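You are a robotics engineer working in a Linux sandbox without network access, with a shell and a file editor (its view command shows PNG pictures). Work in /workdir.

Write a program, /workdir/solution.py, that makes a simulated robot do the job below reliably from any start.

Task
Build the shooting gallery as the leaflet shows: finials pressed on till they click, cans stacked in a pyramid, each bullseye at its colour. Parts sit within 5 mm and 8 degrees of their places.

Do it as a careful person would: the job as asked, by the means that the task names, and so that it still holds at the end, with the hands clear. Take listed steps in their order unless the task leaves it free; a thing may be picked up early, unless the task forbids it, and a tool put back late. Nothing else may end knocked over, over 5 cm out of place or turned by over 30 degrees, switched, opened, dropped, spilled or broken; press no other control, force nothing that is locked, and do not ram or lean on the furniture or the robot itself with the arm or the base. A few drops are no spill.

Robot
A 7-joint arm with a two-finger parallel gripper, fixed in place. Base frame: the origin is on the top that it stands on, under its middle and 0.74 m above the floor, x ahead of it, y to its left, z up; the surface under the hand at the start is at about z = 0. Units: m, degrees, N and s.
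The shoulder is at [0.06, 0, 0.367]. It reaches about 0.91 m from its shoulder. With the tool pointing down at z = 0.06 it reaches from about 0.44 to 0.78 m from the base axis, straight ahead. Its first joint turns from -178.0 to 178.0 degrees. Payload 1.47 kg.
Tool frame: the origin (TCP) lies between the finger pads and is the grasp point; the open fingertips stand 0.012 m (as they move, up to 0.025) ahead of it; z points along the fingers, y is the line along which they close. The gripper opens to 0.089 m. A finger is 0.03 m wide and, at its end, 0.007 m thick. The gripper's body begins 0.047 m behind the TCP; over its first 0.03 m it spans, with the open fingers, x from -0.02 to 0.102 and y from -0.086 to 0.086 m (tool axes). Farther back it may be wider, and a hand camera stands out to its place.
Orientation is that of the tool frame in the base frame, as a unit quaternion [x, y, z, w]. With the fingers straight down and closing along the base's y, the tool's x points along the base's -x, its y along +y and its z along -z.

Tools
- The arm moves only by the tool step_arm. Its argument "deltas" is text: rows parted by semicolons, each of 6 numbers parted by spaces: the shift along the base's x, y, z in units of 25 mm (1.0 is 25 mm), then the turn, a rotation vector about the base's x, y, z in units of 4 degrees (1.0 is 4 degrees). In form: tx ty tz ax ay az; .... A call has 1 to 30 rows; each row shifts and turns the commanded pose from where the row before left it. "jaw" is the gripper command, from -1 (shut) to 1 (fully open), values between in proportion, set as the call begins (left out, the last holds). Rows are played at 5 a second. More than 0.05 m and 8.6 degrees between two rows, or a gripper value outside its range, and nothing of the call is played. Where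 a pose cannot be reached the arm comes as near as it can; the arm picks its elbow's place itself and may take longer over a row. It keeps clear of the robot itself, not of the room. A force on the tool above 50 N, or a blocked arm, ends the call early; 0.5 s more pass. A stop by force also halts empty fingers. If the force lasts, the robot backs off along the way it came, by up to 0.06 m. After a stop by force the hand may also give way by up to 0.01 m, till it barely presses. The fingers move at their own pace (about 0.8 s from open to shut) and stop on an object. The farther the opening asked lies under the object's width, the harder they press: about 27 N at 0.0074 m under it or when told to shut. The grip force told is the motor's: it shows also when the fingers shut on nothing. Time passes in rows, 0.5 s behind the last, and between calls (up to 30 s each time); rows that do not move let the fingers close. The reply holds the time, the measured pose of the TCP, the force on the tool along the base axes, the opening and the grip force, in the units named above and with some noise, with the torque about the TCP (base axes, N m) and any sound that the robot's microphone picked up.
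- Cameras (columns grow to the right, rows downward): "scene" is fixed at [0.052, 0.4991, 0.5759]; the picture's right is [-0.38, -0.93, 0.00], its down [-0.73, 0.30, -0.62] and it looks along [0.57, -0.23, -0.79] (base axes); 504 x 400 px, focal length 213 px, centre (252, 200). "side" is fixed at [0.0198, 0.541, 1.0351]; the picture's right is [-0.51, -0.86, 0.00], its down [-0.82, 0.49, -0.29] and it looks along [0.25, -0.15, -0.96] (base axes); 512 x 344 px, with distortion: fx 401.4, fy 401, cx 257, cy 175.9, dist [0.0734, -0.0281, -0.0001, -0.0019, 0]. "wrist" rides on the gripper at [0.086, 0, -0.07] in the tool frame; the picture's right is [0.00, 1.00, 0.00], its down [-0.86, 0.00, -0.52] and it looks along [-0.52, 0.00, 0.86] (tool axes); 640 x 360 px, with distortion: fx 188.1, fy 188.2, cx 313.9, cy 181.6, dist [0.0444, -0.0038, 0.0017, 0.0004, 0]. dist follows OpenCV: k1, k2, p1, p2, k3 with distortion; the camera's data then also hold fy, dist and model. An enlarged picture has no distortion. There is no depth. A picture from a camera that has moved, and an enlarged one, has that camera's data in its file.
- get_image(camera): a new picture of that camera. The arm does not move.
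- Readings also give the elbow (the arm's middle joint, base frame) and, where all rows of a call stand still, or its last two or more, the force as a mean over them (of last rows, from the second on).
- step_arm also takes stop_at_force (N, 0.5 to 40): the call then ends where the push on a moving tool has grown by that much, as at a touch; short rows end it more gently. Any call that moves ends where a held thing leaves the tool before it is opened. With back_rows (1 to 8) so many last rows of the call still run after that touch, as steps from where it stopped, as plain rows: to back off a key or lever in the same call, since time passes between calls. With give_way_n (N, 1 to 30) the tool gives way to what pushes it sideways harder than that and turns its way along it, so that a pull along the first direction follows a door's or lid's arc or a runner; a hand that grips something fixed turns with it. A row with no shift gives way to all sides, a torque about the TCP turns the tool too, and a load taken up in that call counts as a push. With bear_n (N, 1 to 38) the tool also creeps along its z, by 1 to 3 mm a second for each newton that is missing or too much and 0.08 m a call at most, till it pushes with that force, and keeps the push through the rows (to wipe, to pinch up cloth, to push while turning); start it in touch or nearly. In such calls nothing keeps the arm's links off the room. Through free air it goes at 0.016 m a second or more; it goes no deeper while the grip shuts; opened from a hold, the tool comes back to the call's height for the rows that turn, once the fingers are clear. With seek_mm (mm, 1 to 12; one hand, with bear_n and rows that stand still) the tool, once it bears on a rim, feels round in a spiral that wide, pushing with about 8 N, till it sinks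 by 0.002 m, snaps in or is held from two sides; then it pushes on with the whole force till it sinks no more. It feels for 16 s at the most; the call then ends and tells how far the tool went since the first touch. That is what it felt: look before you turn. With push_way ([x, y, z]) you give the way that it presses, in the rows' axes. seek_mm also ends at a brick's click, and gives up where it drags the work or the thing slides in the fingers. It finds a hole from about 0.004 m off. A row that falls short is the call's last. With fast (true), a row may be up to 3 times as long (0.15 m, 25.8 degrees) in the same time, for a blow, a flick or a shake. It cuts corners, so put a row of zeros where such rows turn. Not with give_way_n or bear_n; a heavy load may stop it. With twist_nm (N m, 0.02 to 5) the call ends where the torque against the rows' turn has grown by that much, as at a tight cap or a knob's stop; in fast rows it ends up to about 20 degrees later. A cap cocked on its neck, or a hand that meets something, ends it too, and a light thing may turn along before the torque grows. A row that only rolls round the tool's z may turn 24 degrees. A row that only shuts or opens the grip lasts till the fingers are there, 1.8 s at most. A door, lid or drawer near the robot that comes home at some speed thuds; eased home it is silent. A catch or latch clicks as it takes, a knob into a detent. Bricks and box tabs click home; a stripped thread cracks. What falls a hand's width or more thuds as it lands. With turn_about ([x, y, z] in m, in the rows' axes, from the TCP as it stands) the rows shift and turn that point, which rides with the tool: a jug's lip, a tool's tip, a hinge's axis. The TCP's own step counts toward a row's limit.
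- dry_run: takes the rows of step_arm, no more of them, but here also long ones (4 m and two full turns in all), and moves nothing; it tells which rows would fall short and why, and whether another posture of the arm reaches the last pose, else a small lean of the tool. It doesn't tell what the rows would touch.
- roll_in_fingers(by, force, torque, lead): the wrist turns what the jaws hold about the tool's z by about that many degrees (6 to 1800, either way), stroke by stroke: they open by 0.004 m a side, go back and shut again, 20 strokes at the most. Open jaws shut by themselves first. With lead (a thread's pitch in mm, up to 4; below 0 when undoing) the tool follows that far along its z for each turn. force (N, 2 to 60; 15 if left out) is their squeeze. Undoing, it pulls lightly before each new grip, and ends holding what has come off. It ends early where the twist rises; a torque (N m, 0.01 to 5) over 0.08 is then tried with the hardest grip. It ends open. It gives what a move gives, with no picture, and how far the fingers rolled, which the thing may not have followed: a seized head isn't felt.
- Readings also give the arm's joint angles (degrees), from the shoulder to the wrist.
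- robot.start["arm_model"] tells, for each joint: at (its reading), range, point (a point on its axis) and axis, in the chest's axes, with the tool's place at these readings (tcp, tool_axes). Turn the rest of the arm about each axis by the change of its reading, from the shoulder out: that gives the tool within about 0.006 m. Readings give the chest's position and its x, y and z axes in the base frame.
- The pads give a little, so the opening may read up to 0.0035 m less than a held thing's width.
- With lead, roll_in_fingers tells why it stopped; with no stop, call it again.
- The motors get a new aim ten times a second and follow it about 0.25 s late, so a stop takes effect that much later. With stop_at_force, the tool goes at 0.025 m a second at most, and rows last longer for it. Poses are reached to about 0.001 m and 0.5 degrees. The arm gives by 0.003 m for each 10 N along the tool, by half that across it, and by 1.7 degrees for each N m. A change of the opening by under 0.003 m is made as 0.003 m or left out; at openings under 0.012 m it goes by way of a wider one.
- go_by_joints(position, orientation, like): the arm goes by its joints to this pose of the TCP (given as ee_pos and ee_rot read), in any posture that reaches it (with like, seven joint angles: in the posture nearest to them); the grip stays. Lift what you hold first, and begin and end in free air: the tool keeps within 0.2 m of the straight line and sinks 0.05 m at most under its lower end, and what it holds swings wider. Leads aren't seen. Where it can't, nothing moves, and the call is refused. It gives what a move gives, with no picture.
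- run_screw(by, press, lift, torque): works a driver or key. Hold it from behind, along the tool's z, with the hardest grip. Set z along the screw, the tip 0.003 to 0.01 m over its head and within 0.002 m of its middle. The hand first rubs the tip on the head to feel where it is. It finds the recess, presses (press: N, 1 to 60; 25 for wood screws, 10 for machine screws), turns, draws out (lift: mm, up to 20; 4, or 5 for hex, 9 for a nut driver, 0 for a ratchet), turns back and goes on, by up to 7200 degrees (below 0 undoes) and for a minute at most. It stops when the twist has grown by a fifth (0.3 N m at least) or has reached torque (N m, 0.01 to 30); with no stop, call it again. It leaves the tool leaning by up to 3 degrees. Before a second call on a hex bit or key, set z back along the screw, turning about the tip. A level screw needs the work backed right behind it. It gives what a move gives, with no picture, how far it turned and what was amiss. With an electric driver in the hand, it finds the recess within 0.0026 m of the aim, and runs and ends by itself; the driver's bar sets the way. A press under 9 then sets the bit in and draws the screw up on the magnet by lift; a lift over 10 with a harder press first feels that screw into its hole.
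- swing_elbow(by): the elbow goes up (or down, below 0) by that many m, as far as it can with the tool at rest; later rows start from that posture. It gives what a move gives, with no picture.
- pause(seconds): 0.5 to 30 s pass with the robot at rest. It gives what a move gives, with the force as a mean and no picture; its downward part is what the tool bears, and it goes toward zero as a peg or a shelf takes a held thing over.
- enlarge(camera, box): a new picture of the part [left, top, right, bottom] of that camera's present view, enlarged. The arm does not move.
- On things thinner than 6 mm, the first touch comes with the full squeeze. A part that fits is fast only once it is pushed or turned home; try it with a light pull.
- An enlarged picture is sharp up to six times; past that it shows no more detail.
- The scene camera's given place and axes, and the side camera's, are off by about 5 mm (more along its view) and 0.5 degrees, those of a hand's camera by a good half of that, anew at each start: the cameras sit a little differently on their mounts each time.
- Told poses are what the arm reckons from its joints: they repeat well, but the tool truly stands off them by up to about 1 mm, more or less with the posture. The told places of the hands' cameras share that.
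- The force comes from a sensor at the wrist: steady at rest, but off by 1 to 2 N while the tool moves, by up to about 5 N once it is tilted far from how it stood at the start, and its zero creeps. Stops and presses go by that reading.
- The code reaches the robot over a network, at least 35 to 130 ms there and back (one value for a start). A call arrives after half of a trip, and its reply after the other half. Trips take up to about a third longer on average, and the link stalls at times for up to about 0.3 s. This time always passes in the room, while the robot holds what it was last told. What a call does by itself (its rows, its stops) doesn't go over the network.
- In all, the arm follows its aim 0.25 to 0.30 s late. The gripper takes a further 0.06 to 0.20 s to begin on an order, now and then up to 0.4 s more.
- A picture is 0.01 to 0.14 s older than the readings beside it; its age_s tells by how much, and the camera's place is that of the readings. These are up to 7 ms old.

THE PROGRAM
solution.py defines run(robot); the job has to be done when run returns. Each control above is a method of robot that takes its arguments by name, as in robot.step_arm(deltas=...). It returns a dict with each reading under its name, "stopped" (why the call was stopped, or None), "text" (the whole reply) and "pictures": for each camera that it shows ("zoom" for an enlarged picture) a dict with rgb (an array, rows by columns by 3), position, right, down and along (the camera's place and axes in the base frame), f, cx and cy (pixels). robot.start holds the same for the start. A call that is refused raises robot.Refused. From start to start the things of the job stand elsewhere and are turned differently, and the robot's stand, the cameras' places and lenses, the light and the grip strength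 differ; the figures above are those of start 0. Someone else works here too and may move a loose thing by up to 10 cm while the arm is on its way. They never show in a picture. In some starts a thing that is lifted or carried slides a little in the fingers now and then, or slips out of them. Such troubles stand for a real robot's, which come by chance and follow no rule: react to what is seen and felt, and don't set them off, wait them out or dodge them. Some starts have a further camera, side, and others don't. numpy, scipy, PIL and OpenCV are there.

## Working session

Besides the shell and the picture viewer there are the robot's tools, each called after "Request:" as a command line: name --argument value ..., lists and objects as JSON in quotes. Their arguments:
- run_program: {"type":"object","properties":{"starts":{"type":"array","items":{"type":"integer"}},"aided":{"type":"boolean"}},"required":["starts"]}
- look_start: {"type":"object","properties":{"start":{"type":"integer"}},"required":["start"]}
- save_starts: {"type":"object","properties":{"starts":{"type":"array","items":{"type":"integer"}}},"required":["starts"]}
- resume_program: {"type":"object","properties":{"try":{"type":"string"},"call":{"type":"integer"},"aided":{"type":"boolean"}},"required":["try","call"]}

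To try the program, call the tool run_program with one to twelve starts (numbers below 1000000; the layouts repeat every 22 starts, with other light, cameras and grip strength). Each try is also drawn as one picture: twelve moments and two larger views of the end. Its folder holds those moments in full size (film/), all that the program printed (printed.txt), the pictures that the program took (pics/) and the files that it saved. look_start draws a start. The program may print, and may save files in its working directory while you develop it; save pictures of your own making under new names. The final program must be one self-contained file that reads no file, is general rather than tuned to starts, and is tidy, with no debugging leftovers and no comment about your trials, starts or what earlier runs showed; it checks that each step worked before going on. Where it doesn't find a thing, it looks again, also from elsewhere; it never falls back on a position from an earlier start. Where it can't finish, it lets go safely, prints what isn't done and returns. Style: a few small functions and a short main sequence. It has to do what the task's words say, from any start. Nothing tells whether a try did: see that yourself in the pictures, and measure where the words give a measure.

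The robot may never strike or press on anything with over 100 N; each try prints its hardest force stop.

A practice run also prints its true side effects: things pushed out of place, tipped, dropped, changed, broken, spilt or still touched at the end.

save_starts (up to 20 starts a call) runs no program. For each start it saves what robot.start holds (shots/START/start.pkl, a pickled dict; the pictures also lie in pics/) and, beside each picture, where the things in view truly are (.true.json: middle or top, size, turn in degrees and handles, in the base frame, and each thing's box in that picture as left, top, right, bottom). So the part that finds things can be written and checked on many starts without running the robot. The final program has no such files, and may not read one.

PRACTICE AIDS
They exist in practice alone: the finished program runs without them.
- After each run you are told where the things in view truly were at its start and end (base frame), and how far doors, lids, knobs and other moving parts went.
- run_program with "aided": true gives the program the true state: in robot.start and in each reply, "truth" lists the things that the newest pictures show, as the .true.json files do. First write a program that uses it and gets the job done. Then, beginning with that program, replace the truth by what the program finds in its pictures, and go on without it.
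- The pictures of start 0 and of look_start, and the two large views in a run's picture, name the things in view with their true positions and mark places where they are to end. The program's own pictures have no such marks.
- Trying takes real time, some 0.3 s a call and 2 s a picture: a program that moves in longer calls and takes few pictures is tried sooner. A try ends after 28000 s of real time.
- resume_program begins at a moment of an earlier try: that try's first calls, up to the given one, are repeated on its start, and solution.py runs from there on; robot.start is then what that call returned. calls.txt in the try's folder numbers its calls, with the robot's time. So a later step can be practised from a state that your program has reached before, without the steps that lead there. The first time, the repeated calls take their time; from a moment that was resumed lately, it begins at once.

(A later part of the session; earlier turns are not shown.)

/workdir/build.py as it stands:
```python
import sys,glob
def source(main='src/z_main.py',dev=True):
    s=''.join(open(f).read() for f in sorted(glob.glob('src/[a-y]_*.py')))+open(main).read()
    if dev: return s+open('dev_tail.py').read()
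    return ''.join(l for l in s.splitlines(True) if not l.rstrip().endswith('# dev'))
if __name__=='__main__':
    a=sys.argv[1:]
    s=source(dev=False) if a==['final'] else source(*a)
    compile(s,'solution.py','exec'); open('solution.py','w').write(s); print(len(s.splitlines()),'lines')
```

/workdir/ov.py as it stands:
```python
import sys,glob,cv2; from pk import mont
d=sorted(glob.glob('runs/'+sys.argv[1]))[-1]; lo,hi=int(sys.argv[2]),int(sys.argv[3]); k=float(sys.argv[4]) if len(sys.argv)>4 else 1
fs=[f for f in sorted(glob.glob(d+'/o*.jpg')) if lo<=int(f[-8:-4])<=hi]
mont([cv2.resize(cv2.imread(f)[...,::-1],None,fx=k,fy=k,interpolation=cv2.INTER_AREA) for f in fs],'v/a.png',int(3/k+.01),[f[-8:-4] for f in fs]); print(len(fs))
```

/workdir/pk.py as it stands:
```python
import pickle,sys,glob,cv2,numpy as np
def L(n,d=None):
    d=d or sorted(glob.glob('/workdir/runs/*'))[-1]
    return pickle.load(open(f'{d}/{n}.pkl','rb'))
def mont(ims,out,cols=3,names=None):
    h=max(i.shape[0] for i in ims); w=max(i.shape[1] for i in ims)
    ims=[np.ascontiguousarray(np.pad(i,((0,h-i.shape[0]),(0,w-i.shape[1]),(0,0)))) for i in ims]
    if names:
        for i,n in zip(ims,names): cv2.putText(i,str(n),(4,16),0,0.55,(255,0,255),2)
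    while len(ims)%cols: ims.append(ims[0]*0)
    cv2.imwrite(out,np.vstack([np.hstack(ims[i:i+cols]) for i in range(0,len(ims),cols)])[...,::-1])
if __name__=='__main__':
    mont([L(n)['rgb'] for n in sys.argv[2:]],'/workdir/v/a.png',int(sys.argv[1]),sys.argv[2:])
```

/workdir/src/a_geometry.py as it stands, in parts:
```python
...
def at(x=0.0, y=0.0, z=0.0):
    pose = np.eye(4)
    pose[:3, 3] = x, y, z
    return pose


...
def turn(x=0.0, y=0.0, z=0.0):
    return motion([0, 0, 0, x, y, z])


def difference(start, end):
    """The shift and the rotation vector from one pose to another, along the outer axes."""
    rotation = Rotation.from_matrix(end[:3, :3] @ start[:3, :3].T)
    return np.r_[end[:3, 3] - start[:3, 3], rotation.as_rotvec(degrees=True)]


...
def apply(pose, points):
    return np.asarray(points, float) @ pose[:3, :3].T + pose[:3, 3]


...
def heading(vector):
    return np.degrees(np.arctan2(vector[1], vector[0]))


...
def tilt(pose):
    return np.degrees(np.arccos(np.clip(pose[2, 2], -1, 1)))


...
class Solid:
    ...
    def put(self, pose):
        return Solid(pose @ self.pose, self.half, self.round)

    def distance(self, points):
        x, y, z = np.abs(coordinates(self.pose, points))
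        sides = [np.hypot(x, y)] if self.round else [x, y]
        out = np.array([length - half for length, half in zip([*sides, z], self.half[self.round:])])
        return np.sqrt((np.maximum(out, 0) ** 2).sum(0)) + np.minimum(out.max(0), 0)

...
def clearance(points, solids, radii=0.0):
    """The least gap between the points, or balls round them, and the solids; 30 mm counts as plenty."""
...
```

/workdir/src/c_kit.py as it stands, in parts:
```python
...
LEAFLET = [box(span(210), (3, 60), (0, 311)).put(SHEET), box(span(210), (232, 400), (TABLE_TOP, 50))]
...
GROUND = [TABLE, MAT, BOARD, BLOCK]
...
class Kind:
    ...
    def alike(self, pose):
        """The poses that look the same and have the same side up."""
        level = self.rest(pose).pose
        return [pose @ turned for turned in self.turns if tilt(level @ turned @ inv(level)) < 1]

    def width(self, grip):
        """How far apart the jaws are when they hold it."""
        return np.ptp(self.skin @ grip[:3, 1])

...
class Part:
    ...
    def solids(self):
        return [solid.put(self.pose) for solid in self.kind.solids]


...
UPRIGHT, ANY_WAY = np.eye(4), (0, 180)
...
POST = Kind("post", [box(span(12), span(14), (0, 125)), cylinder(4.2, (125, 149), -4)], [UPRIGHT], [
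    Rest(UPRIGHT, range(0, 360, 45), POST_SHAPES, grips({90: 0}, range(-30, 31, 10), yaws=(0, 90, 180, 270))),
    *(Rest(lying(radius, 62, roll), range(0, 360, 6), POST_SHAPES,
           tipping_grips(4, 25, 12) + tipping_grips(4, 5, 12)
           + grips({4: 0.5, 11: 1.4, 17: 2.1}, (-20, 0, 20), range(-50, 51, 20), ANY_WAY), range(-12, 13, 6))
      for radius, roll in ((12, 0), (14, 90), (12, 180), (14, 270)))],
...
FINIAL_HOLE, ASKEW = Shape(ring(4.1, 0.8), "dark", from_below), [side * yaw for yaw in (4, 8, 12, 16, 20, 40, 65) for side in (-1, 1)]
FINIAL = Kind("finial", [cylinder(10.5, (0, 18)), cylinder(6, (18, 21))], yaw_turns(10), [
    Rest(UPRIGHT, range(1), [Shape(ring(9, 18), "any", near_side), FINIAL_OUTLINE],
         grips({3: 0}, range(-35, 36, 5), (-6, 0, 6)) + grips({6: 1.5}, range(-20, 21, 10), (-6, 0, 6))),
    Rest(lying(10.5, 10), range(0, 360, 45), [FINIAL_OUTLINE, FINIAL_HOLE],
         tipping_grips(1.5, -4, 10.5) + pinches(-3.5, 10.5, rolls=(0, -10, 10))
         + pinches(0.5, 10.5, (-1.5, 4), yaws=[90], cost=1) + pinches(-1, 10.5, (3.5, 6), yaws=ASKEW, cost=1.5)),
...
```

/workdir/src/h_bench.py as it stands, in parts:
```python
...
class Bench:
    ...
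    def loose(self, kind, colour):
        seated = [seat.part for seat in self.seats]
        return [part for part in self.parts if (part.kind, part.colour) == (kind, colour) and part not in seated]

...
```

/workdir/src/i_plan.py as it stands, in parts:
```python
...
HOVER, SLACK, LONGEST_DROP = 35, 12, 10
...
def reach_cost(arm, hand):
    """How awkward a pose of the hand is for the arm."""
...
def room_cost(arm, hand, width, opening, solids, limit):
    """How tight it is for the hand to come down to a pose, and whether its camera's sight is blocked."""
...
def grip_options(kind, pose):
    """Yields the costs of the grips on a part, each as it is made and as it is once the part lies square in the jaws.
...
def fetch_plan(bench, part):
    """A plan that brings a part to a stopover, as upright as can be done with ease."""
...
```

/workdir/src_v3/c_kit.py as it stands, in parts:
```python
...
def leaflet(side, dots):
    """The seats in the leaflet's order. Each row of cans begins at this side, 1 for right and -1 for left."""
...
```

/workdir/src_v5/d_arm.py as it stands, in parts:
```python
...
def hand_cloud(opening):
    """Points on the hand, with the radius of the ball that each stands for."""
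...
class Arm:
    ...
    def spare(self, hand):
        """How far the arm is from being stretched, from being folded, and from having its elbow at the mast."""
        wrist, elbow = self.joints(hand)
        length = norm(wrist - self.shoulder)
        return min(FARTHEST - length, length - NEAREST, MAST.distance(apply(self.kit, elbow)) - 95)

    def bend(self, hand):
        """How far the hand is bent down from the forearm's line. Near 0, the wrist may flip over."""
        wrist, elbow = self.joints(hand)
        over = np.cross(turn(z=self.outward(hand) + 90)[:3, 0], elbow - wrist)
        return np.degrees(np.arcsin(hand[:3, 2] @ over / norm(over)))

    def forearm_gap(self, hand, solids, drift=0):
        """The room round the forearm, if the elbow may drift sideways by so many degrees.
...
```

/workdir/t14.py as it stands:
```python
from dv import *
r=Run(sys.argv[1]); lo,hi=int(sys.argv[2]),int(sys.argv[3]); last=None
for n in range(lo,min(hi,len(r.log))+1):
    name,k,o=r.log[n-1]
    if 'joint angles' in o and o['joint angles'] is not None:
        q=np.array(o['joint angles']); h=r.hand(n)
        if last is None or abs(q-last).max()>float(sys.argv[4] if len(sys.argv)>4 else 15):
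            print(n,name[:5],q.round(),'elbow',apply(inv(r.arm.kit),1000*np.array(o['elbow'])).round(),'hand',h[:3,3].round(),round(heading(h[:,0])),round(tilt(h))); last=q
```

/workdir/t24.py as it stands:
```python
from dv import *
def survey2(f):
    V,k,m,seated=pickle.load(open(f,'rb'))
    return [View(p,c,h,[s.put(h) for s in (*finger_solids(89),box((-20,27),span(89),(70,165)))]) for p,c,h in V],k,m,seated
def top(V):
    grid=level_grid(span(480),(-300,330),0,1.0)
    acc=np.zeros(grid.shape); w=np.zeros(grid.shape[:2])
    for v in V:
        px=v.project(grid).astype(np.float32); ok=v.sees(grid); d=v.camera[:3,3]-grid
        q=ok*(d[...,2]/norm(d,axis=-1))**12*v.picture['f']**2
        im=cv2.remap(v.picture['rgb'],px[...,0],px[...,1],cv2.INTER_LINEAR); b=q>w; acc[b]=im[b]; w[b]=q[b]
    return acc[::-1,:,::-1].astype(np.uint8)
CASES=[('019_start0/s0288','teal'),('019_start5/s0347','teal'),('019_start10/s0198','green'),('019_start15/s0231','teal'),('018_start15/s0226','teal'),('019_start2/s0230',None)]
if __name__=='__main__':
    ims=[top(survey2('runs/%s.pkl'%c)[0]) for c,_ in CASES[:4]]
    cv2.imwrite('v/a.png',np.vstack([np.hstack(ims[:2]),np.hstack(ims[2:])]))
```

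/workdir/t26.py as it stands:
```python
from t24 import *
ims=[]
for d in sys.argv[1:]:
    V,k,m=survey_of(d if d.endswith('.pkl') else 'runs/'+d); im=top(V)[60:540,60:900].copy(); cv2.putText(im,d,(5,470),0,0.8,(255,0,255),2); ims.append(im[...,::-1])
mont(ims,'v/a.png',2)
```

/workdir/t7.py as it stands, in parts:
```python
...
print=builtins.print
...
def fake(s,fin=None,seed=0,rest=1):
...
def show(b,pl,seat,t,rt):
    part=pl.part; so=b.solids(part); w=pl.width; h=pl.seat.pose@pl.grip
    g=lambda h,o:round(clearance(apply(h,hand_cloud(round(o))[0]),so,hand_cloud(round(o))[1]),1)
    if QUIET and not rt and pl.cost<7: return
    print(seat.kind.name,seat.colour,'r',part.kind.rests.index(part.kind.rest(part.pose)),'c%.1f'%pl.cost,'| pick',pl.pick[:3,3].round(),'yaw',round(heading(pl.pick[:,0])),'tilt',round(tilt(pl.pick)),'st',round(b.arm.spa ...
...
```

```bash
cd /workdir; grep -l "leant on" runs/026*/log.txt; grep -E "finial|Trouble" runs/026_start77/log.txt | head -24 | cut -c1-200; for s in 70 71 66 86; do echo == $s; grep -E "(find|inspect) bullseye" runs/026_start$s/log.txt | grep -v "rest 0 \[.* 0\. *-\?0\. *-\?0\. *-\?[0-9]*\.\]  rivals" | tail -7| cut -c1-170; done
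```

```text
[52] find finial white 0.98 rest 1 [-293.  241.  -10.   -0.   -0.  -80.] 1:0.98 1:0.70 1:0.65 rivals 1
[52] find finial white 0.91 rest 0 [259. 100.  -0.   0.  -0.  -0.] 1:0.65 2:0.61 2:0.59 rivals 3
[238] plan finial white rest 0 cost 1.2 grip [  -4.6   -3.9    8.3   24.4    8.9 -138.2] pick [254. 103.   8.] yaw 150 tilt 20 roll 0 199 seat
[244] sight finial [0. 0. 0. 0. 0. 0.] 0.0 [0. 0. 0. 0.] 0
[244] Trouble with the white finial: it is not where it should be
[282] find finial white 0.96 rest 1 [-293.  241.  -10.   -0.   -0.  -81.] 1:0.96 1:0.67 2:0.59 rivals 1
[282] find finial white 0.94 rest 0 [277.  38.  -0.   0.  -0.  -0.] 1:0.66 1:0.64 1:0.63 rivals 2
[282] plan finial white rest 0 cost 1.3 grip [  -4.6   -3.9    8.3   24.4    8.9 -138.2] pick [278.  44.   8.] yaw 80 tilt 20 roll 0 160 seat
[287] sight finial [-0.17 -0.14  0.4   0.    0.   -0.  ] 0.99 [0.5  0.45] 0
[320] sight finial [-0.39 -0.16  1.35 -0.23 -0.12 -0.  ] 0.79 [] 0
[320] RESULT finial white [-0.39 -0.16  1.35 -0.23 -0.12 -0.  ]
[320] Trouble with the white finial: there is no way to grip it
[358] find finial white 1.00 rest 1 [-293.  240.  -10.   -0.   -0.  -80.] 1:1.00 1:0.69 1:0.67 rivals 1
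[358] Trouble with the white finial: there is no way to grip it
[395] find finial white 0.98 rest 1 [-293.  241.  -10.    0.   -0.  -81.] 1:0.98 1:0.69 1:0.67 rivals 1
[395] Trouble with the white finial: there is no way to grip it
[432] find finial white 1.00 rest 1 [-293.  241.  -10.    0.   -0.  -81.] 1:1.00 1:0.70 2:0.59 rivals 1
[432] Trouble with the white finial: there is no way to grip it
[469] find finial white 1.00 rest 1 [-293.  240.  -10.   -0.   -0.  -80.] 1:1.00 1:0.70 1:0.67 rivals 1
[469] Trouble with the white finial: there is no way to grip it
[506] find finial white 0.98 rest 1 [-293.  240.  -10.   -0.   -0.  -81.] 1:0.98 1:0.59 1:0.59 rivals 0
[506] Trouble with the white finial: there is no way to grip it
[543] find finial white 0.98 rest 1 [-293.  241.  -10.   -0.   -0.  -81.] 1:0.98 1:0.62 1:0.62 rivals 0
[543] Trouble with the white finial: there is no way to grip it
== 70
[1364] find bullseye red 0.77 rest 2 [-13. -39.  18.  -0.   0.  -1.] 2:0.77 2:0.77 2:0.77 rivals 1
[1415] find bullseye blue 0.64 rest 0 [-275.   35.    1.   -0.   -0.   -0.]  rivals 0
[1415] find bullseye green 0.82 rest 0 [-203.  -65.   -0.    0.    0.   -1.]  rivals 0
[1449] find bullseye blue 0.61 rest 0 [-275.   35.    1.   -0.   -0.   -0.]  rivals 0
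[1449] find bullseye green 0.82 rest 0 [-203.  -65.   -0.   -0.   -0.   -1.]  rivals 0
[1463] inspect bullseye red -12 -40 2:0.78 2:0.78 2:0.74 2:0.74 2:0.59
[1463] find bullseye red 0.78 rest 2 [-13. -39.  18.  -0.   0.  -1.] 2:0.78 2:0.74 2:0.74 rivals 1
== 71
[1890] find bullseye yellow 0.60 rest 2 [-182.  -94.    3.   -3.   -4. -112.] 2:0.60 2:0.57 2:0.57 rivals 0
[1995] inspect bullseye blue -274 37 0:0.83 0:0.83 0:0.74 0:0.74
[1995] find bullseye blue 0.83 rest 0 [-275.   35.    1.   -0.   -0.   -0.] 0:0.83 0:0.74 0:0.74 rivals 0
[2013] inspect bullseye red -203 32 0:0.94 0:0.94
[2013] find bullseye red 0.94 rest 0 [-203.   35.    1.    6.   -0.   -1.] 0:0.94 rivals 0
[2032] inspect bullseye yellow -179 -85 2:0.57 2:0.57 2:0.55 2:0.55
[2032] find bullseye yellow 0.57 rest 2 [-182.  -94.    3.   -3.   -4. -112.] 2:0.57 2:0.55 2:0.55 rivals 0
== 66
[1220] find bullseye blue 0.77 rest 2 [-182.   19.    1.    0.   -2.   -1.] 2:0.77 2:0.77 2:0.77 rivals 0
[1274] find bullseye green 0.89 rest 0 [-203.  -65.   -0.    0.    0.   -1.]  rivals 0
[1327] inspect bullseye blue -182 19 2:0.67 2:0.66 2:0.60 2:0.60 0:0.30
[1327] find bullseye blue 0.67 rest 2 [-182.   19.    1.    0.    0.   -2.] 2:0.66 2:0.60 2:0.60 rivals 0
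[1327] find bullseye green 0.89 rest 0 [-203.  -65.   -0.    0.    0.   -1.]  rivals 0
[1430] inspect bullseye blue -183 19 2:0.80 2:0.80 2:0.78 2:0.78 2:0.30
[1430] find bullseye blue 0.80 rest 2 [-183.   19.    1.    0.   -0.   -1.] 2:0.80 2:0.78 2:0.78 rivals 0
== 86
[1148] find bullseye blue 0.84 rest 0 [-275.   35.    1.   -0.    0.   -0.] 0:0.83 0:0.69 0:0.69 rivals 0
[1148] find bullseye green 0.78 rest 0 [-203.  -65.   -0.   -0.   -0.   -0.]  rivals 0
[1148] find bullseye red 0.82 rest 1 [-193.   59.    7.   -1.   31.  151.]  rivals 0
[1198] find bullseye red 0.85 rest 1 [-193.   59.    7.   -1.   31.  151.]  rivals 0
[1246] inspect bullseye blue -274 35 0:0.82 0:0.82 0:0.73 0:0.73
[1246] find bullseye blue 0.82 rest 0 [-275.   35.    1.   -0.   -0.    0.] 0:0.82 0:0.73 0:0.73 rivals 0
[1246] find bullseye red 0.81 rest 1 [-193.   59.    7.   -1.   31.  151.]  rivals 0
```

```bash
cd /workdir && grep -E "plan |leant" runs/022_start33/log.txt | head -12 | cut -c1-190; echo; grep -E "find finial" runs/022_start33/log.txt runs/022_start55/log.txt runs/0*_start11/log.txt | grep "rest 1" | cut -c1-150 | head; grep -E "plan " runs/026_start77/log.txt | cut -c1-190; cat t7.py
```

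```text
[54] plan post wood rest 0 cost 1.0 grip [  0.    0.   92.6   7.9   7.9 -89.8] pick [-210.  135.   93.] yaw -90 tilt 10 roll 0 41 seat
[90] plan finial white rest 1 cost 11.6 grip [  -7.8   -1.2    0.5   45.9  -12.  -171.5] pick [-297.  249.    7.] yaw 109 tilt 60 roll 0 1 [-290.   130.    10.5]
[118]   ! step_arm {'stopped': 'stopped in row 8: the arm was blocked (forearm on something outside); ', 'the forearm leant on something, up to 55 N': '', 'hardest press of base, trunk or ar
[119]   ! step_arm {'the forearm leant on something, up to 16 N': '', 'hardest press of base, trunk or arm so far': '53 N', 'stops so far': '1'}
[120] plan post wood rest 0 cost 0.6 grip [  0.    0.   89.8   0.    0.  180. ] pick [210. 135.  90.] yaw 0 tilt 0 roll 0 153 seat
[151] plan slat green rest 0 cost 0.8 grip [-20.1   0.    8.2  15.7  -0.  179.3] pick [-20. 122.   9.] yaw 180 tilt 10 roll 0 185 seat
[178] plan slat teal rest 0 cost 7.0 grip [ 54.9  -0.   19.5  23.5  -0.  178.5] pick [-335.  -29.   22.] yaw 88 tilt 17 roll 7 7 seat
[207] plan slat blue rest 0 cost 0.8 grip [-20.    0.    5.5   0.    0.  180. ] pick [-21. 162.   5.] yaw 180 tilt 0 roll 0 147 seat
[236] plan beam red rest 0 cost 4.4 grip [-35.    0.    2.3   0.    0.  180. ] pick [335.  59.   5.] yaw 90 tilt 6 roll -6 83 seat
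[267] plan finial white rest 1 cost 6.0 grip [  -0.1   -0.     6.2  -74.7  -13.2 -143.5] pick [-284.  130.   10.] yaw 0 tilt 35 roll 0 59 [-280.  130.    0.]
[274] plan finial white rest 1 cost 4.9 grip [   0.9    0.3    4.9  -68.2  -12.  -146.3] pick [-285.  140.   11.] yaw 7 tilt 40 roll 0 52 [-280.  130.    0.]
[302] plan finial white rest 0 cost 1.5 grip [  0.   -6.    8.3  15.7 -15.7  89. ] pick [-275.  127.    8.] yaw 150 tilt 20 roll 0 42 seat

runs/022_start33/log.txt:[54] find finial white 1.00 rest 1 [-294.  239.  -11.    0.   -0.  -79.] 1:1.00 1:0.70 1:0.69 rivals 1
runs/022_start55/log.txt:[52] find finial white 1.00 rest 1 [-294.  239.  -11.    0.   -0.  -79.] 1:1.00 1:0.65 1:0.63 rivals 0
[52] plan post wood rest 0 cost 1.0 grip [  0.    0.   92.6   7.9   7.9 -89.8] pick [-209.  136.   94.] yaw -90 tilt 10 roll 0 40 seat
[85] plan post wood rest 0 cost 0.6 grip [  0.    0.   89.8   0.    0.  180. ] pick [211. 135.  90.] yaw 0 tilt 0 roll 0 154 seat
[118] plan slat green rest 0 cost 0.8 grip [-20.1   0.    8.2  15.7  -0.  179.3] pick [-19. 122.   8.] yaw 180 tilt 10 roll 0 185 seat
[150] plan slat teal rest 0 cost 7.0 grip [ 54.9  -0.   19.5  23.5  -0.  178.5] pick [-335.  -30.   22.] yaw 88 tilt 17 roll 7 6 seat
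[182] plan slat blue rest 0 cost 0.8 grip [-20.    0.    5.5   0.    0.  180. ] pick [-19. 162.   5.] yaw 180 tilt 0 roll 0 146 seat
[212] plan beam red rest 0 cost 4.8 grip [-35.    0.    2.3   0.    0.  180. ] pick [337.  60.   5.] yaw 90 tilt 9 roll -9 90 seat
[238] plan finial white rest 0 cost 1.2 grip [  -4.6   -3.9    8.3   24.4    8.9 -138.2] pick [254. 103.   8.] yaw 150 tilt 20 roll 0 199 seat
[282] plan finial white rest 0 cost 1.3 grip [  -4.6   -3.9    8.3   24.4    8.9 -138.2] pick [278.  44.   8.] yaw 80 tilt 20 roll 0 160 seat
from dv import *
import dv
from geo import startinfo
dv.white_balance=lambda v:None; dv.dot_colours=lambda v,g:("yellow","red","blue","green")
import builtins
LOG=[]
dv.print=lambda *a:LOG.append(a)
print=builtins.print
class FA(Arm):
    hand=None; opening=88
def fake(s,fin=None,seed=0,rest=1):
    d,R,o=startinfo(s); arm=FA(type('R',(),{'start':d})); arm.kit=at(o[0]*1000,o[1]*1000,11); arm.kit[:3,:3]=R; arm.hand=arm.within_reach(FRONT,25)
    b=Bench(arm,None); T=[t for f in glob.glob(f'shots/{s}/pics/*scene*.true.json') for t in json.load(open(f))['things']]
    for t in T:
        n=t['name'].split(); kind={'post':POST,'slat':SLAT,'beam':BEAM,'bullseye':BULLSEYE,'can':CAN}[n[-1]]
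        P=inv(arm.kit)@at(t['centre'][0]*1000,t['centre'][1]*1000,11)@turn(z=t['yaw']); b.parts.append(Part(kind,'wood' if kind is POST else 'red' if kind is BEAM else 'orange' if kind is CAN else n[0],P)); b.holders+=[o.put(P) for o in kind.holder]
    r=np.random.default_rng(s+100*seed)
    b.parts+=[Part(FINIAL,'white',at(*p[:2],float(ground(np.array([*p[:2],0.]))))@turn(z=p[2] if len(p)>2 else r.uniform(0,360))@FINIAL.rests[rest].pose) for p in fin or [(-345,240),(227,189)]]
    return b
def go(b,end,opening,load=None):
    b.arm.opening=min(opening,b.arm.opening) if not load else opening
    try: b.route(end,load); out='' if LOG[-1][1]==0 and LOG[-1][3]>0.9 else ' route(%s,%s,%s,%s)'%LOG[-1][1:5]
    except Trouble: out=' NOROUTE(%s)'%LOG[-1][4]
    b.arm.hand=end; b.arm.opening=opening; return out
def show(b,pl,seat,t,rt):
    part=pl.part; so=b.solids(part); w=pl.width; h=pl.seat.pose@pl.grip
    g=lambda h,o:round(clearance(apply(h,hand_cloud(round(o))[0]),so,hand_cloud(round(o))[1]),1)
    if QUIET and not rt and pl.cost<7: return
    print(seat.kind.name,seat.colour,'r',part.kind.rests.index(part.kind.rest(part.pose)),'c%.1f'%pl.cost,'| pick',pl.pick[:3,3].round(),'yaw',round(heading(pl.pick[:,0])),'tilt',round(tilt(pl.pick)),'st',round(b.arm.spare(pl.pick)),'gap',g(pl.pick,w+SLACK),'| place',('seat' if pl.seat is seat else pl.seat.pose[:3,3].round()),'yaw',round(heading(h[:,0])),'tilt',round(tilt(h)),'gap',g(h,release_opening(w)),'%.1fs'%(time.time()-t),rt)
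QUIET=False
def sim(b,seats=None):
    for seat in seats or b.seats:
      for part in b.strays():
        with suppress(NoRoom):
            t=time.time(); pl=fetch_plan(b,part); rt=go(b,above(pl.pick,pl.part),pl.width+SLACK); b.arm.hand=at(z=18)@pl.pick
            rt+=go(b,at(z=30)@pl.seat.pose@pl.grip,pl.width,(pl.part,inv(pl.grip))); print('FETCH',end=' '); show(b,pl,b.seats[6],t,rt+' ')
            pl.part.pose=pl.seat.pose; b.arm.hand=above(pl.seat.pose@pl.grip,pl.part); b.arm.opening=release_opening(pl.width)
      for _ in range(5):
        t=time.time()
        try: pl=make_plan(b,seat)
        except Trouble as e: print(seat.kind.name,seat.colour,'TROUBLE',e,[p.pose[:3,3].round() for p in b.loose(seat.kind,seat.colour)],'%.1fs'%(time.time()-t)); break
        rt=go(b,above(pl.pick,pl.part),pl.width+SLACK); b.arm.hand=at(z=18)@pl.pick
        rt+=go(b,at(z=pl.seat.depth+30)@pl.seat.pose@pl.grip,pl.width,(pl.part,inv(pl.grip)))
        show(b,pl,seat,t,rt); pl.part.pose=pl.seat.pose; b.arm.hand=above(pl.seat.pose@pl.grip,pl.part); b.arm.opening=release_opening(pl.width)
        if pl.seat is seat:
            seat.part=pl.part; rt=go(b,b.arm.within_reach(FRONT,25),88); rt and print('  front',rt); break
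def prebuild(b,n):
    for seat in b.seats[:n]:
        seat.part=b.loose(seat.kind,seat.colour)[0]; seat.part.pose=seat.pose
if __name__=='__main__':
  QUIET='-q' in sys.argv
  for s in map(int,[a for a in sys.argv[1:] if a!='-q']):
    b=fake(s); print('start',s,b.arm.shoulder); sim(b)
```

```bash
cd /workdir && sed -n '/^\[90\]/,/^\[120\]/p' runs/022_start33/log.txt | cut -c1-260; python3 t14.py 022_start33 88 120 | cut -c1-200
```

```text
[90] sight post [ 0.13  0.21 -0.31 -0.66  0.34  0.51] 0.8 [] 0
[90] RESULT post wood [ 0.18 -0.2  -0.3  -0.66  0.34  0.51]
[90] plan finial white rest 1 cost 11.6 grip [  -7.8   -1.2    0.5   45.9  -12.  -171.5] pick [-297.  249.    7.] yaw 109 tilt 60 roll 0 1 [-290.   130.    10.5]
[91] travel 0 0 1.0 17.9 [-296.79  248.54   42.26]
[94] elbow [ 55.  28.   0.  87.   9.  66. -19.] [ 60.  27.  -2.  87.   1.  66. -14.] 182.7
[96] elbow [ 62.  64. -20.  65. -22.  22.  77.] [ 81.  60. -34.  64. -40.  25.  85.] 189.7
[97] elbow [ 56.  60.  -9.  64. -40.  25.  85.] [ 75.  58. -23.  63. -53.  29.  90.] 190.9
[98] elbow [ 52.  58.   0.  63. -53.  29.  90.] [ 66.  56.  -7.  61. -68.  36.  95.] 192.1
[100] sight finial [-0.05  0.39  0.25 -0.   -0.    0.08] 1.0 [0.43] 1
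[106] closed 20.8 [-0.24 -0.05 -0.21] [-0.7, 1.5, 0.6] [-0.15, 0.05, -0.21] 28.4
[107] lifted 20.8 [-0.8, 1.6, 0.6] [-0.16, 0.04, -0.23]
[107] travel 0 45 0.99 12.8 [-289.42  128.82   48.57]
[109] elbow [ 75.  74.   4.  36. -29.  75.   9.] [ 56.  72.  10.  36. -10.  72.   3.] 211.5
[111] elbow [ 39.  84.  35.  85. -11.   2. -70.] [ 14.  84.  60.  85. -11.   2. -70.] 217.5
[113] in hand [-2.39 -0.21 -1.55  1.   -6.86  0.75] [0.25, 0.56, 0.66]
[117] lined up [-0.09 -1.01  0.57 -0.2   0.11  0.08]
[118]   ! step_arm {'stopped': 'stopped in row 8: the arm was blocked (forearm on something outside); ', 'the forearm leant on something, up to 55 N': '', 'hardest press of base, trunk or arm so far': '53 N', 'stops so far': '1'}
[118] lowered [-0.47 10.23  5.19  0.78  0.01 -0.37] [-0.3, -0.3, 0.6] [-0.08, -0.02, -0.06] 20.4 True
[119]   ! step_arm {'the forearm leant on something, up to 16 N': '', 'hardest press of base, trunk or arm so far': '53 N', 'stops so far': '1'}
[120]   ! step_arm {'hardest press of base, trunk or arm so far': '53 N', 'stops so far': '1'}Traceback (most recent call last):
  File "/workdir/t14.py", line 2, in <module>
    r=Run(sys.argv[1]); lo,hi=int(sys.argv[2]),int(sys.argv[3]); last=None
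  File "/workdir/dv.py", line 35, in __init__
    s.d=d; s.start,s.log,s.files=load(d); _,k,m=pickle.load(open(d+'/survey.pkl','rb'))
                                 ~~~~^^^
  File "/workdir/dv.py", line 17, in load
    start,log=pickle.load(open(d+'/calls.pkl','rb'))
                          ~~~~^^^^^^^^^^^^^^^^^^^^^
FileNotFoundError: [Errno 2] No such file or directory: '022_start33/calls.pkl'
```

```bash
cd /workdir && cat > t35.py <<'E'
from t7 import *
def cands(b,part,top=8):
    kind,pose=part.kind,part.pose; out=[]; so=b.solids(part)
    for cost,askew,grip in grip_options(kind,pose):
        for st in kind.alike(pose):
            h=st@askew
            if b.arm.spare(h)<-15: continue
            w=kind.width(grip); rc=reach_cost(b.arm,h); ro=room_cost(b.arm,h,w,w+SLACK,so,99)
            if np.isfinite(ro): out.append((cost+min(rc,50)+ro,cost,rc,ro,b.arm.spare(h),b.arm.spare(at(z=60)@h),b.arm.bend(h),b.arm.forearm_gap(h,so),heading(h[:,0]),tilt(h),np.degrees(h[2,1]),w))
    for o in sorted(out)[:top]: print('   tot %.1f grip %.1f reach %.1f room %.1f | spare %.0f %.0f bend %.0f fore %.0f yaw %.0f tilt %.0f roll %.0f w %.0f'%o)
if __name__=='__main__':
  for n in (0,1,2):
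    b=fake(11,[(-293,240,-80),(259,100,0)]); b.parts[-1].pose=at(259,100,0)
    posts=sorted(b.loose(POST,'wood'),key=lambda p:p.pose[0,3])
    for seat,p in list(zip(b.seats,posts))[:n]: seat.part=p; p.pose=seat.pose
    print('posts placed',n); part=b.parts[-2]; cands(b,part)
    try: pl=fetch_plan(b,part); show(b,pl,None,time.time(),'') if 0 else print(pl.cost,pl.seat.pose[:3,3])
    except Trouble as e: print(e)
E
python3 t35.py
```

```text
posts placed 0
there is no way to grip it
posts placed 1
   tot 6.8 grip 4.5 reach 2.2 room 0.2 | spare 1 18 bend 22 fore 30 yaw 112 tilt 50 roll 0 w 24
   tot 7.3 grip 4.8 reach 2.4 room 0.1 | spare 0 16 bend 23 fore 30 yaw 112 tilt 50 roll 0 w 24
   tot 7.8 grip 4.5 reach 1.9 room 1.4 | spare 7 23 bend 17 fore 30 yaw 116 tilt 50 roll 0 w 25
   tot 7.8 grip 4.8 reach 2.0 room 1.1 | spare 5 22 bend 18 fore 30 yaw 116 tilt 50 roll 0 w 25
   tot 9.6 grip 4.3 reach 2.1 room 3.3 | spare 3 20 bend 19 fore 30 yaw 116 tilt 50 roll 0 w 25
   tot 12.1 grip 5.0 reach 3.6 room 3.5 | spare 6 25 bend 8 fore 30 yaw 112 tilt 60 roll 0 w 24
   tot 54.3 grip 4.3 reach inf room 0.0 | spare -14 1 bend 29 fore 30 yaw 104 tilt 50 roll 0 w 22
   tot 54.3 grip 4.3 reach inf room 0.0 | spare -4 11 bend 27 fore 30 yaw 88 tilt 51 roll 10 w 21
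8.147649476711065 [ -80.  -185.    -0.5]
posts placed 2
   tot 54.7 grip 4.3 reach inf room 0.4 | spare -14 -3 bend 46 fore 30 yaw 140 tilt 30 roll 0 w 28
   tot 54.8 grip 4.0 reach inf room 0.9 | spare -11 1 bend 46 fore 30 yaw 140 tilt 30 roll 0 w 28
   tot 56.0 grip 4.3 reach inf room 1.7 | spare -14 -3 bend 46 fore 30 yaw -40 tilt 30 roll -0 w 28
   tot 56.6 grip 4.0 reach inf room 2.6 | spare -14 -0 bend 38 fore 2 yaw 112 tilt 40 roll 0 w 24
   tot 57.1 grip 4.5 reach inf room 2.6 | spare -12 1 bend 38 fore 2 yaw 112 tilt 40 roll 0 w 24
   tot 57.6 grip 4.5 reach inf room 3.1 | spare -12 1 bend 38 fore 2 yaw -68 tilt 40 roll -0 w 24
there is no way to grip it
```

```bash
cd /workdir && grep -E "calibrated|leaflet" runs/026_start77/log.txt runs/022_start33/log.txt runs/022_start55/log.txt | head -20 | grep -v "^.*\[[2-6][0-9][0-9]\]" | cut -c1-250; python3 -c "
from t7 import *
b=fake(11); print(difference(np.eye(4),b.arm.kit))"; python3 ov.py 022_start33 100 113 0.9; python3 t26.py 026_start77 2>&1 | tail -2
```

```text
runs/026_start77/log.txt:[17] calibrated [-1.17  1.1  -0.21 -0.1  -0.04  0.16  0.4  -2.87 -0.92 -0.16] rms 0.07798900610185944 kit [288.41 396.09  12.09  -0.     0.   -89.69]
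runs/026_start77/log.txt:[52] leaflet [-22.83  -4.06   0.     0.    -0.     0.14] 0.6766467065868264
runs/022_start33/log.txt:[18] calibrated [-0.63 -1.1   3.72  0.07 -0.04 -0.27 -0.75 -1.62 -6.55  0.19] rms 0.07987417746588302 kit [287.68 394.82  10.67  -0.     0.   -89.95]
runs/022_start33/log.txt:[54] leaflet [-23.47  -4.76   0.    -0.    -0.     0.3 ] 0.7362637362637363
runs/022_start55/log.txt:[18] calibrated [-1.73 -0.05 -2.86 -0.04  0.21  0.08 -1.76 -0.24 -0.64  0.02] rms 0.09245722541379672 kit [287.96 395.77  11.55   0.     0.   -89.93]
runs/022_start55/log.txt:[52] leaflet [-23.8   -5.12   0.     0.     0.     0.2 ] 0.7594339622641509
[287. 395.  11.   0.   0. -90.]
2
```

View /workdir/runs/026_start77/film.png

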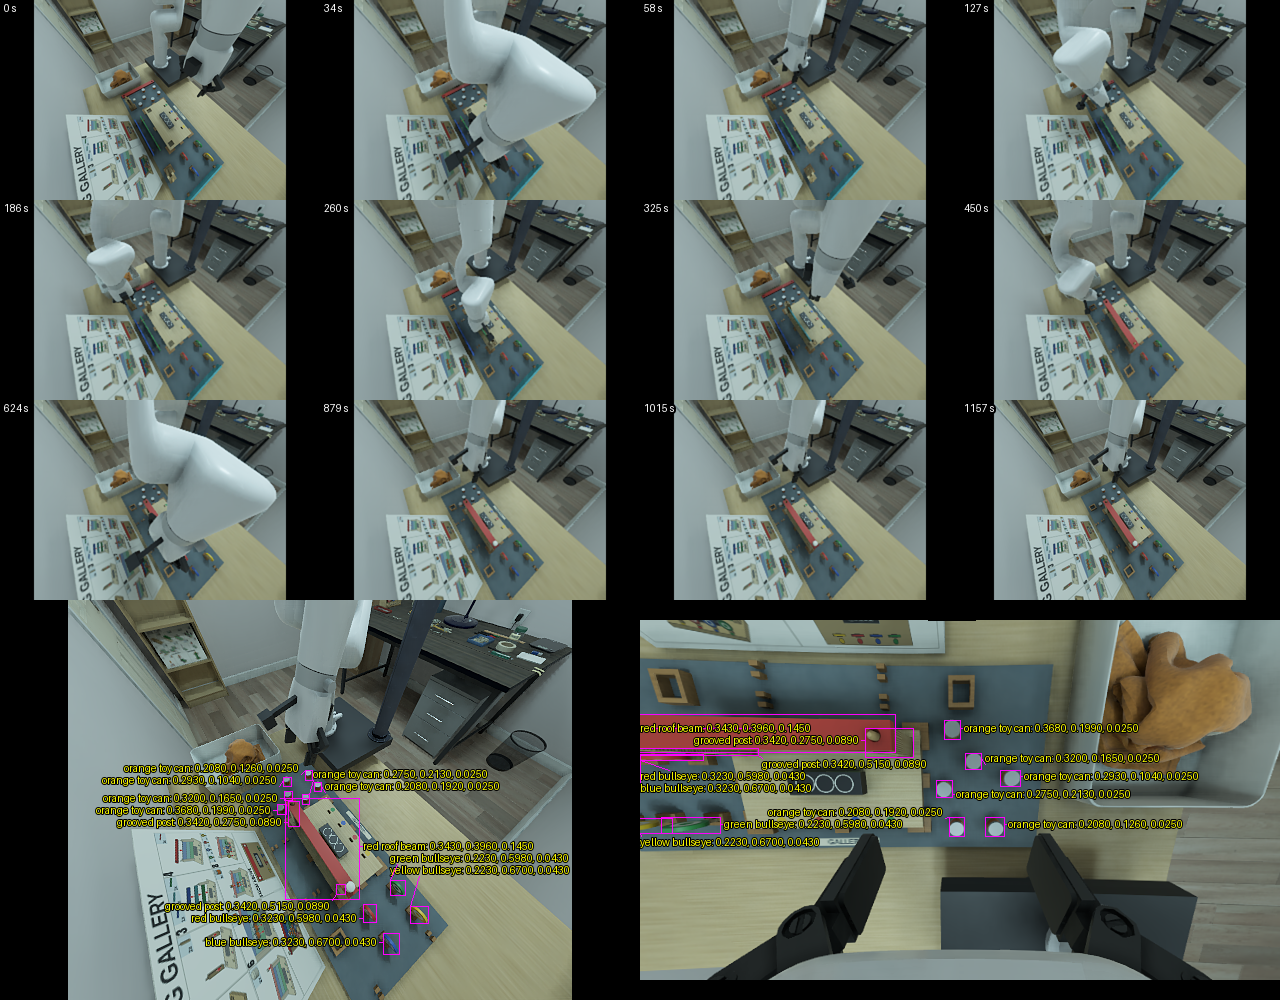

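```bash
cd /workdir && cat > t36.py <<'E'
from t35 import *
def mk(s,fin,n,dx=-23,dy=-4.5):
    b=fake(s,[fin,(259,100,0)]); b.parts[-1].pose=at(259,100,0); b.leaflet=[x.put(at(dx,dy)) for x in LEAFLET]
    posts=sorted(b.loose(POST,'wood'),key=lambda p:p.pose[0,3])
    for seat,p in list(zip(b.seats,posts))[:n]: seat.part=p; p.pose=seat.pose
    return b,b.parts[-2]
if __name__=='__main__':
  for fin in [(-293,241,-80),(-294,239,-79)]:
    b,part=mk(11,fin,1); b.arm.kit=at(288.4,396.1,12.1)@turn(z=-89.69); cands(b,part)
    try: pl=fetch_plan(b,part); print(pl.cost,pl.seat.pose[:3,3])
    except Trouble as e: print(e)
E
python3 t36.py; grep -h "find finial" runs/*_start{4,26,48,70}/log.txt 2>/dev/null | grep "rest 1" | awk '!s[$8 $9]++' | cut -c1-120 | head -8; grep -h leaflet runs/026_start70/log.txt | head -1
```

```text
   tot 54.7 grip 4.5 reach inf room 0.3 | spare -13 2 bend 29 fore 30 yaw 104 tilt 50 roll 0 w 22
   tot 54.8 grip 4.5 reach inf room 0.3 | spare -11 6 bend 18 fore 30 yaw 104 tilt 60 roll 0 w 22
   tot 55.1 grip 5.0 reach inf room 0.1 | spare -9 8 bend 18 fore 30 yaw 104 tilt 60 roll 0 w 22
   tot 55.4 grip 4.8 reach inf room 0.6 | spare -14 0 bend 29 fore 30 yaw 104 tilt 50 roll 0 w 22
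   tot 55.5 grip 4.5 reach inf room 1.0 | spare -6 12 bend 17 fore 30 yaw 83 tilt 61 roll 10 w 21
   tot 55.7 grip 5.0 reach inf room 0.7 | spare -2 16 bend 15 fore 30 yaw 108 tilt 60 roll 0 w 23
   tot 56.3 grip 4.5 reach inf room 1.9 | spare -6 9 bend 27 fore 30 yaw 108 tilt 50 roll 0 w 23
   tot 56.8 grip 4.5 reach inf room 2.2 | spare -4 14 bend 16 fore 30 yaw 108 tilt 60 roll 0 w 23
there is no way to grip it
   tot 9.3 grip 5.0 reach 3.8 room 0.5 | spare 0 18 bend 13 fore 30 yaw 109 tilt 60 roll 0 w 23
   tot 54.6 grip 4.5 reach inf room 0.2 | spare -12 4 bend 28 fore 30 yaw 105 tilt 50 roll 0 w 22
   tot 54.7 grip 4.5 reach inf room 0.2 | spare -9 8 bend 18 fore 30 yaw 105 tilt 60 roll 0 w 22
   tot 55.1 grip 4.3 reach inf room 0.8 | spare -14 1 bend 28 fore 30 yaw 105 tilt 50 roll 0 w 22
   tot 55.1 grip 5.0 reach inf room 0.1 | spare -7 10 bend 18 fore 30 yaw 105 tilt 60 roll 0 w 22
   tot 55.1 grip 4.8 reach inf room 0.3 | spare -12 2 bend 29 fore 30 yaw 105 tilt 50 roll 0 w 22
   tot 55.2 grip 4.5 reach inf room 0.6 | spare -4 14 bend 16 fore 30 yaw 84 tilt 61 roll 10 w 21
   tot 55.7 grip 4.5 reach inf room 1.3 | spare -5 11 bend 27 fore 30 yaw 109 tilt 50 roll 0 w 23
12.235551243621003 [-240.  -165.    -0.5]
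[40] find finial white 0.92 rest 1 [-346.  239.   -3.   -0.    0.  -76.] 1:0.92 1:0.75 1:0.75 rivals 3
[40] find finial white 1.00 rest 1 [-348.  240.  -11.    0.    0.  -75.] 1:1.00 1:0.70 1:0.70 rivals 1
[250] find finial white 1.00 rest 1 [-348.  239.  -11.    0.    0.  -75.] 1:1.00 1:0.74 1:0.70 rivals 2
[408] find finial white 1.00 rest 1 [-347.  239.  -11.    0.    0.  -76.] 1:1.00 1:0.88 1:0.84 rivals 2
[131] find finial white 1.00 rest 1 [-401.  201.  -11.    0.   -0.  115.] 1:1.00 1:0.83 1:0.83 rivals 4
[481] find finial white 1.00 rest 1 [-401.  200.  -11.    0.    0.  116.] 1:1.00 1:0.83 1:0.83 rivals 2
[54] find finial white 1.00 rest 1 [-349.  238.  -11.   -0.   -0.  -76.] 1:1.00 2:0.71 2:0.71 rivals 2
[353] find finial white 0.93 rest 1 [173.  64.   0.  -0.   0.  91.] 1:0.93 1:0.91 1:0.67 rivals 2
[53] leaflet [-0.11  0.27  0.   -0.   -0.    0.03] 0.7556818181818182
```

```bash
cd /workdir && cat > t37.py <<'E'
from t36 import *
b,part=mk(11,(-293,241,-80),1); b.arm.kit=at(288.4,396.1,12.1)@turn(z=-89.69)
so=b.solids(part); c=part.pose@np.array([0,0,9,1.])
for yaw in (108,112,116,120,125,130,140):
  for tl in (50,60):
   for roll in (0,15,-15):
    for flip in (0,):
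      h=at(*c[:3])@turn(z=yaw)@turn(y=-tl)@turn(z=roll)@at(0,0,-3.5)@turn(z=flip); pts,rad=hand_cloud(38); best=[]
      for rise in (0,25,70):
        P=apply(h,pts)+[0,0,rise]
        for i,s in enumerate(so):
          d=s.distance(P)-rad; best.append((d.min(),i,rise,pts[d.argmin()].round()))
      m=min(best,key=lambda x:x[0]); s=so[m[1]]
      print(yaw,tl,roll,'spare %.0f bend %.0f'%(b.arm.spare(h),b.arm.bend(h)),'gap %.1f'%m[0],'leaflet%d'%b.leaflet.index(s) if s in b.leaflet else s.pose[:3,3].round(),m[2],m[3],'ground %.1f'%clearance(apply(h,pts),GROUND,rad))
E
python3 t37.py; python3 ov.py 022_start33 100 113 0.9
```

```text
108 50 0 spare -5 bend 27 gap 2.2 leaflet0 0 [  7. -50.  59.] ground -3.1
108 50 15 spare -5 bend 27 gap 2.2 leaflet0 0 [ -7. -50.  59.] ground -7.9
108 50 -15 spare -5 bend 27 gap 4.5 leaflet0 0 [  7. -50.  59.] ground -7.9
108 60 0 spare -1 bend 14 gap 2.3 [-210.  136.    6.] 0 [-58. -18. 126.] ground -4.2
108 60 15 spare -1 bend 14 gap -4.7 [-210.  136.    6.] 0 [-58. -18. 105.] ground -9.7
108 60 -15 spare -1 bend 14 gap -3.0 [-210.  136.    6.] 0 [-33. -52. 105.] ground -9.7
112 50 0 spare 1 bend 21 gap -0.5 leaflet0 0 [  7. -55.  62.] ground -3.1
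112 50 15 spare 1 bend 21 gap -0.6 leaflet0 0 [  7. -60.  65.] ground -7.9
112 50 -15 spare 1 bend 21 gap 0.6 leaflet0 0 [  7. -50.  59.] ground -7.9
112 60 0 spare 6 bend 8 gap -3.5 [-210.  136.    6.] 0 [-58. -18. 126.] ground -4.2
112 60 15 spare 6 bend 8 gap -7.8 [-210.  136.    6.] 0 [-58. -18. 105.] ground -9.7
112 60 -15 spare 6 bend 8 gap -3.0 [-210.  136.    6.] 0 [-33. -52. 105.] ground -9.7
116 50 0 spare 7 bend 17 gap -4.6 leaflet0 0 [  7. -55.  62.] ground -3.1
116 50 15 spare 7 bend 17 gap -4.6 leaflet0 0 [ -7. -55.  62.] ground -7.9
116 50 -15 spare 7 bend 17 gap -3.4 leaflet0 0 [  7. -50.  59.] ground -7.9
116 60 0 spare 11 bend 4 gap -7.3 [-210.  136.    6.] 0 [-58. -18. 116.] ground -4.2
116 60 15 spare 11 bend 4 gap -5.9 [-210.  136.    6.] 0 [-58. -18. 105.] ground -9.7
116 60 -15 spare 11 bend 4 gap -3.6 leaflet0 0 [  7. -50.  59.] ground -9.7
120 50 0 spare 11 bend 14 gap -8.2 leaflet0 0 [  7. -60.  65.] ground -3.1
120 50 15 spare 11 bend 14 gap -8.3 leaflet0 0 [ -7. -60.  65.] ground -7.9
120 50 -15 spare 11 bend 14 gap -6.7 leaflet0 0 [  7. -55.  62.] ground -7.9
120 60 0 spare 15 bend 1 gap -7.8 leaflet0 0 [ -7. -50.  59.] ground -4.2
120 60 15 spare 15 bend 1 gap -7.6 [-210.  136.    6.] 0 [-58.   6. 116.] ground -9.7
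120 60 -15 spare 15 bend 1 gap -7.8 leaflet0 0 [  7. -50.  59.] ground -9.7
125 50 0 spare 15 bend 10 gap -13.7 leaflet0 0 [  7. -64.  68.] ground -3.1
125 50 15 spare 15 bend 10 gap -13.8 leaflet0 0 [ -7. -64.  68.] ground -7.9
125 50 -15 spare 15 bend 10 gap -12.3 leaflet0 0 [  7. -55.  62.] ground -7.9
125 60 0 spare 18 bend -2 gap -13.0 leaflet0 0 [ -7. -55.  62.] ground -4.2
125 60 15 spare 18 bend -2 gap -12.2 leaflet0 0 [ -7. -60.  65.] ground -9.7
125 60 -15 spare 18 bend -2 gap -13.0 leaflet0 0 [  7. -55.  62.] ground -9.7
130 50 0 spare 17 bend 8 gap -20.0 leaflet0 0 [  7. -69.  71.] ground -3.1
130 50 15 spare 17 bend 8 gap -20.0 leaflet0 0 [ -7. -69.  71.] ground -7.9
130 50 -15 spare 17 bend 8 gap -18.1 leaflet0 0 [  7. -69.  71.] ground -7.9
130 60 0 spare 19 bend -5 gap -19.6 leaflet0 0 [ -7. -69.  71.] ground -4.2
130 60 15 spare 19 bend -5 gap -18.3 leaflet0 0 [ -7. -69.  71.] ground -9.7
130 60 -15 spare 19 bend -5 gap -19.5 leaflet0 0 [  7. -69.  71.] ground -9.7
140 50 0 spare 19 bend 5 gap -25.8 leaflet0 0 [ -7. -66.  77.] ground -3.1
140 50 15 spare 19 bend 5 gap -20.5 leaflet0 0 [-20. -52.  72.] ground -7.9
140 50 -15 spare 19 bend 5 gap -28.3 leaflet0 0 [ -7. -64.  68.] ground -7.9
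140 60 0 spare 16 bend -8 gap -27.3 leaflet0 0 [ -7. -66.  77.] ground -4.2
140 60 15 spare 16 bend -8 gap -25.1 leaflet0 0 [-20. -52.  72.] ground -9.7
140 60 -15 spare 16 bend -8 gap -27.4 leaflet0 0 [  7. -66.  77.] ground -9.7
2
```

View /workdir/v/a.png

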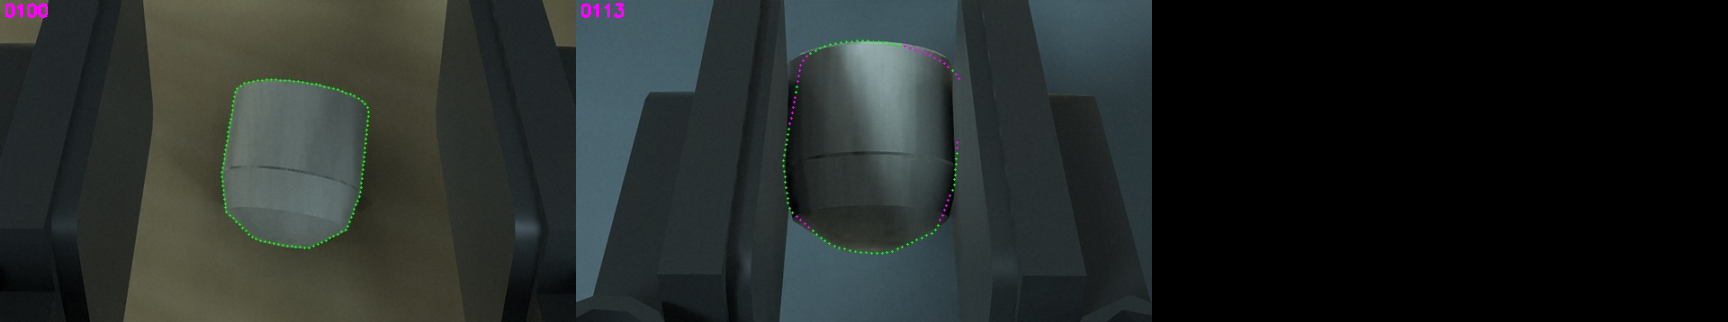

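```bash
cd /workdir && cat > t38.py <<'E'
from t36 import *
import dv
def pin(x, z, depths=(3.5, 7), rolls=(0,), yaws=(0,), cost=0.0,leans=range(-60, 61, 10)):
    return [(at(x, 0, z) @ turn(x=roll) @ turn(z=yaw) @ turn(y=lean) @ at(-spot, 0, -depth) @ turn(z=flip),
             cost + abs(lean) / 40 + abs(roll) / 10 + abs(spot) / 15 + 2 - depth / 5)
            for roll, yaw, lean, spot, depth, flip
            in product(rolls, yaws, leans, (-11, -6, 0, 6, 11), depths, ANY_WAY)]
base=list(FINIAL.rests[1].grips)
def margin(tag):
    out=[]
    for yaw in (-82,-81,-80,-79,-78):
        ok=-9
        for d in range(-2,16,2):
            b,part=mk(11,(-294-0.83*d,239+0.56*d,yaw),1); t=time.time()
            try: pl=fetch_plan(b,part); ok=d; c=pl.cost
            except Trouble: break
        out.append(ok)
    print(tag,out,'%.1fs'%(time.time()-t),flush=True)
margin('base')
FINIAL.rests[1].grips=base+pin(-1,10.5,[1],yaws=ASKEW,cost=2.5); margin('shallow')
FINIAL.rests[1].grips=base+pin(-1,10.5,[1],yaws=range(-20,21,2),cost=2.5,leans=(-60,-55,-50,50,55,60)); margin('shallow fine')
dv.SLACK=7; margin('shallow fine slack7')
FINIAL.rests[1].grips=base; margin('slack7')
E
timeout 570 python3 t38.py
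```

```text
base [2, 0, -2, 0, 2] 1.2s
shallow [2, 0, 2, 2, 4] 1.8s
shallow fine [4, 4, 4, 4, 4] 1.7s
shallow fine slack7 [6, 4, 6, 4, 6] 1.7s
slack7 [2, 2, -2, 0, 2] 1.3s
```

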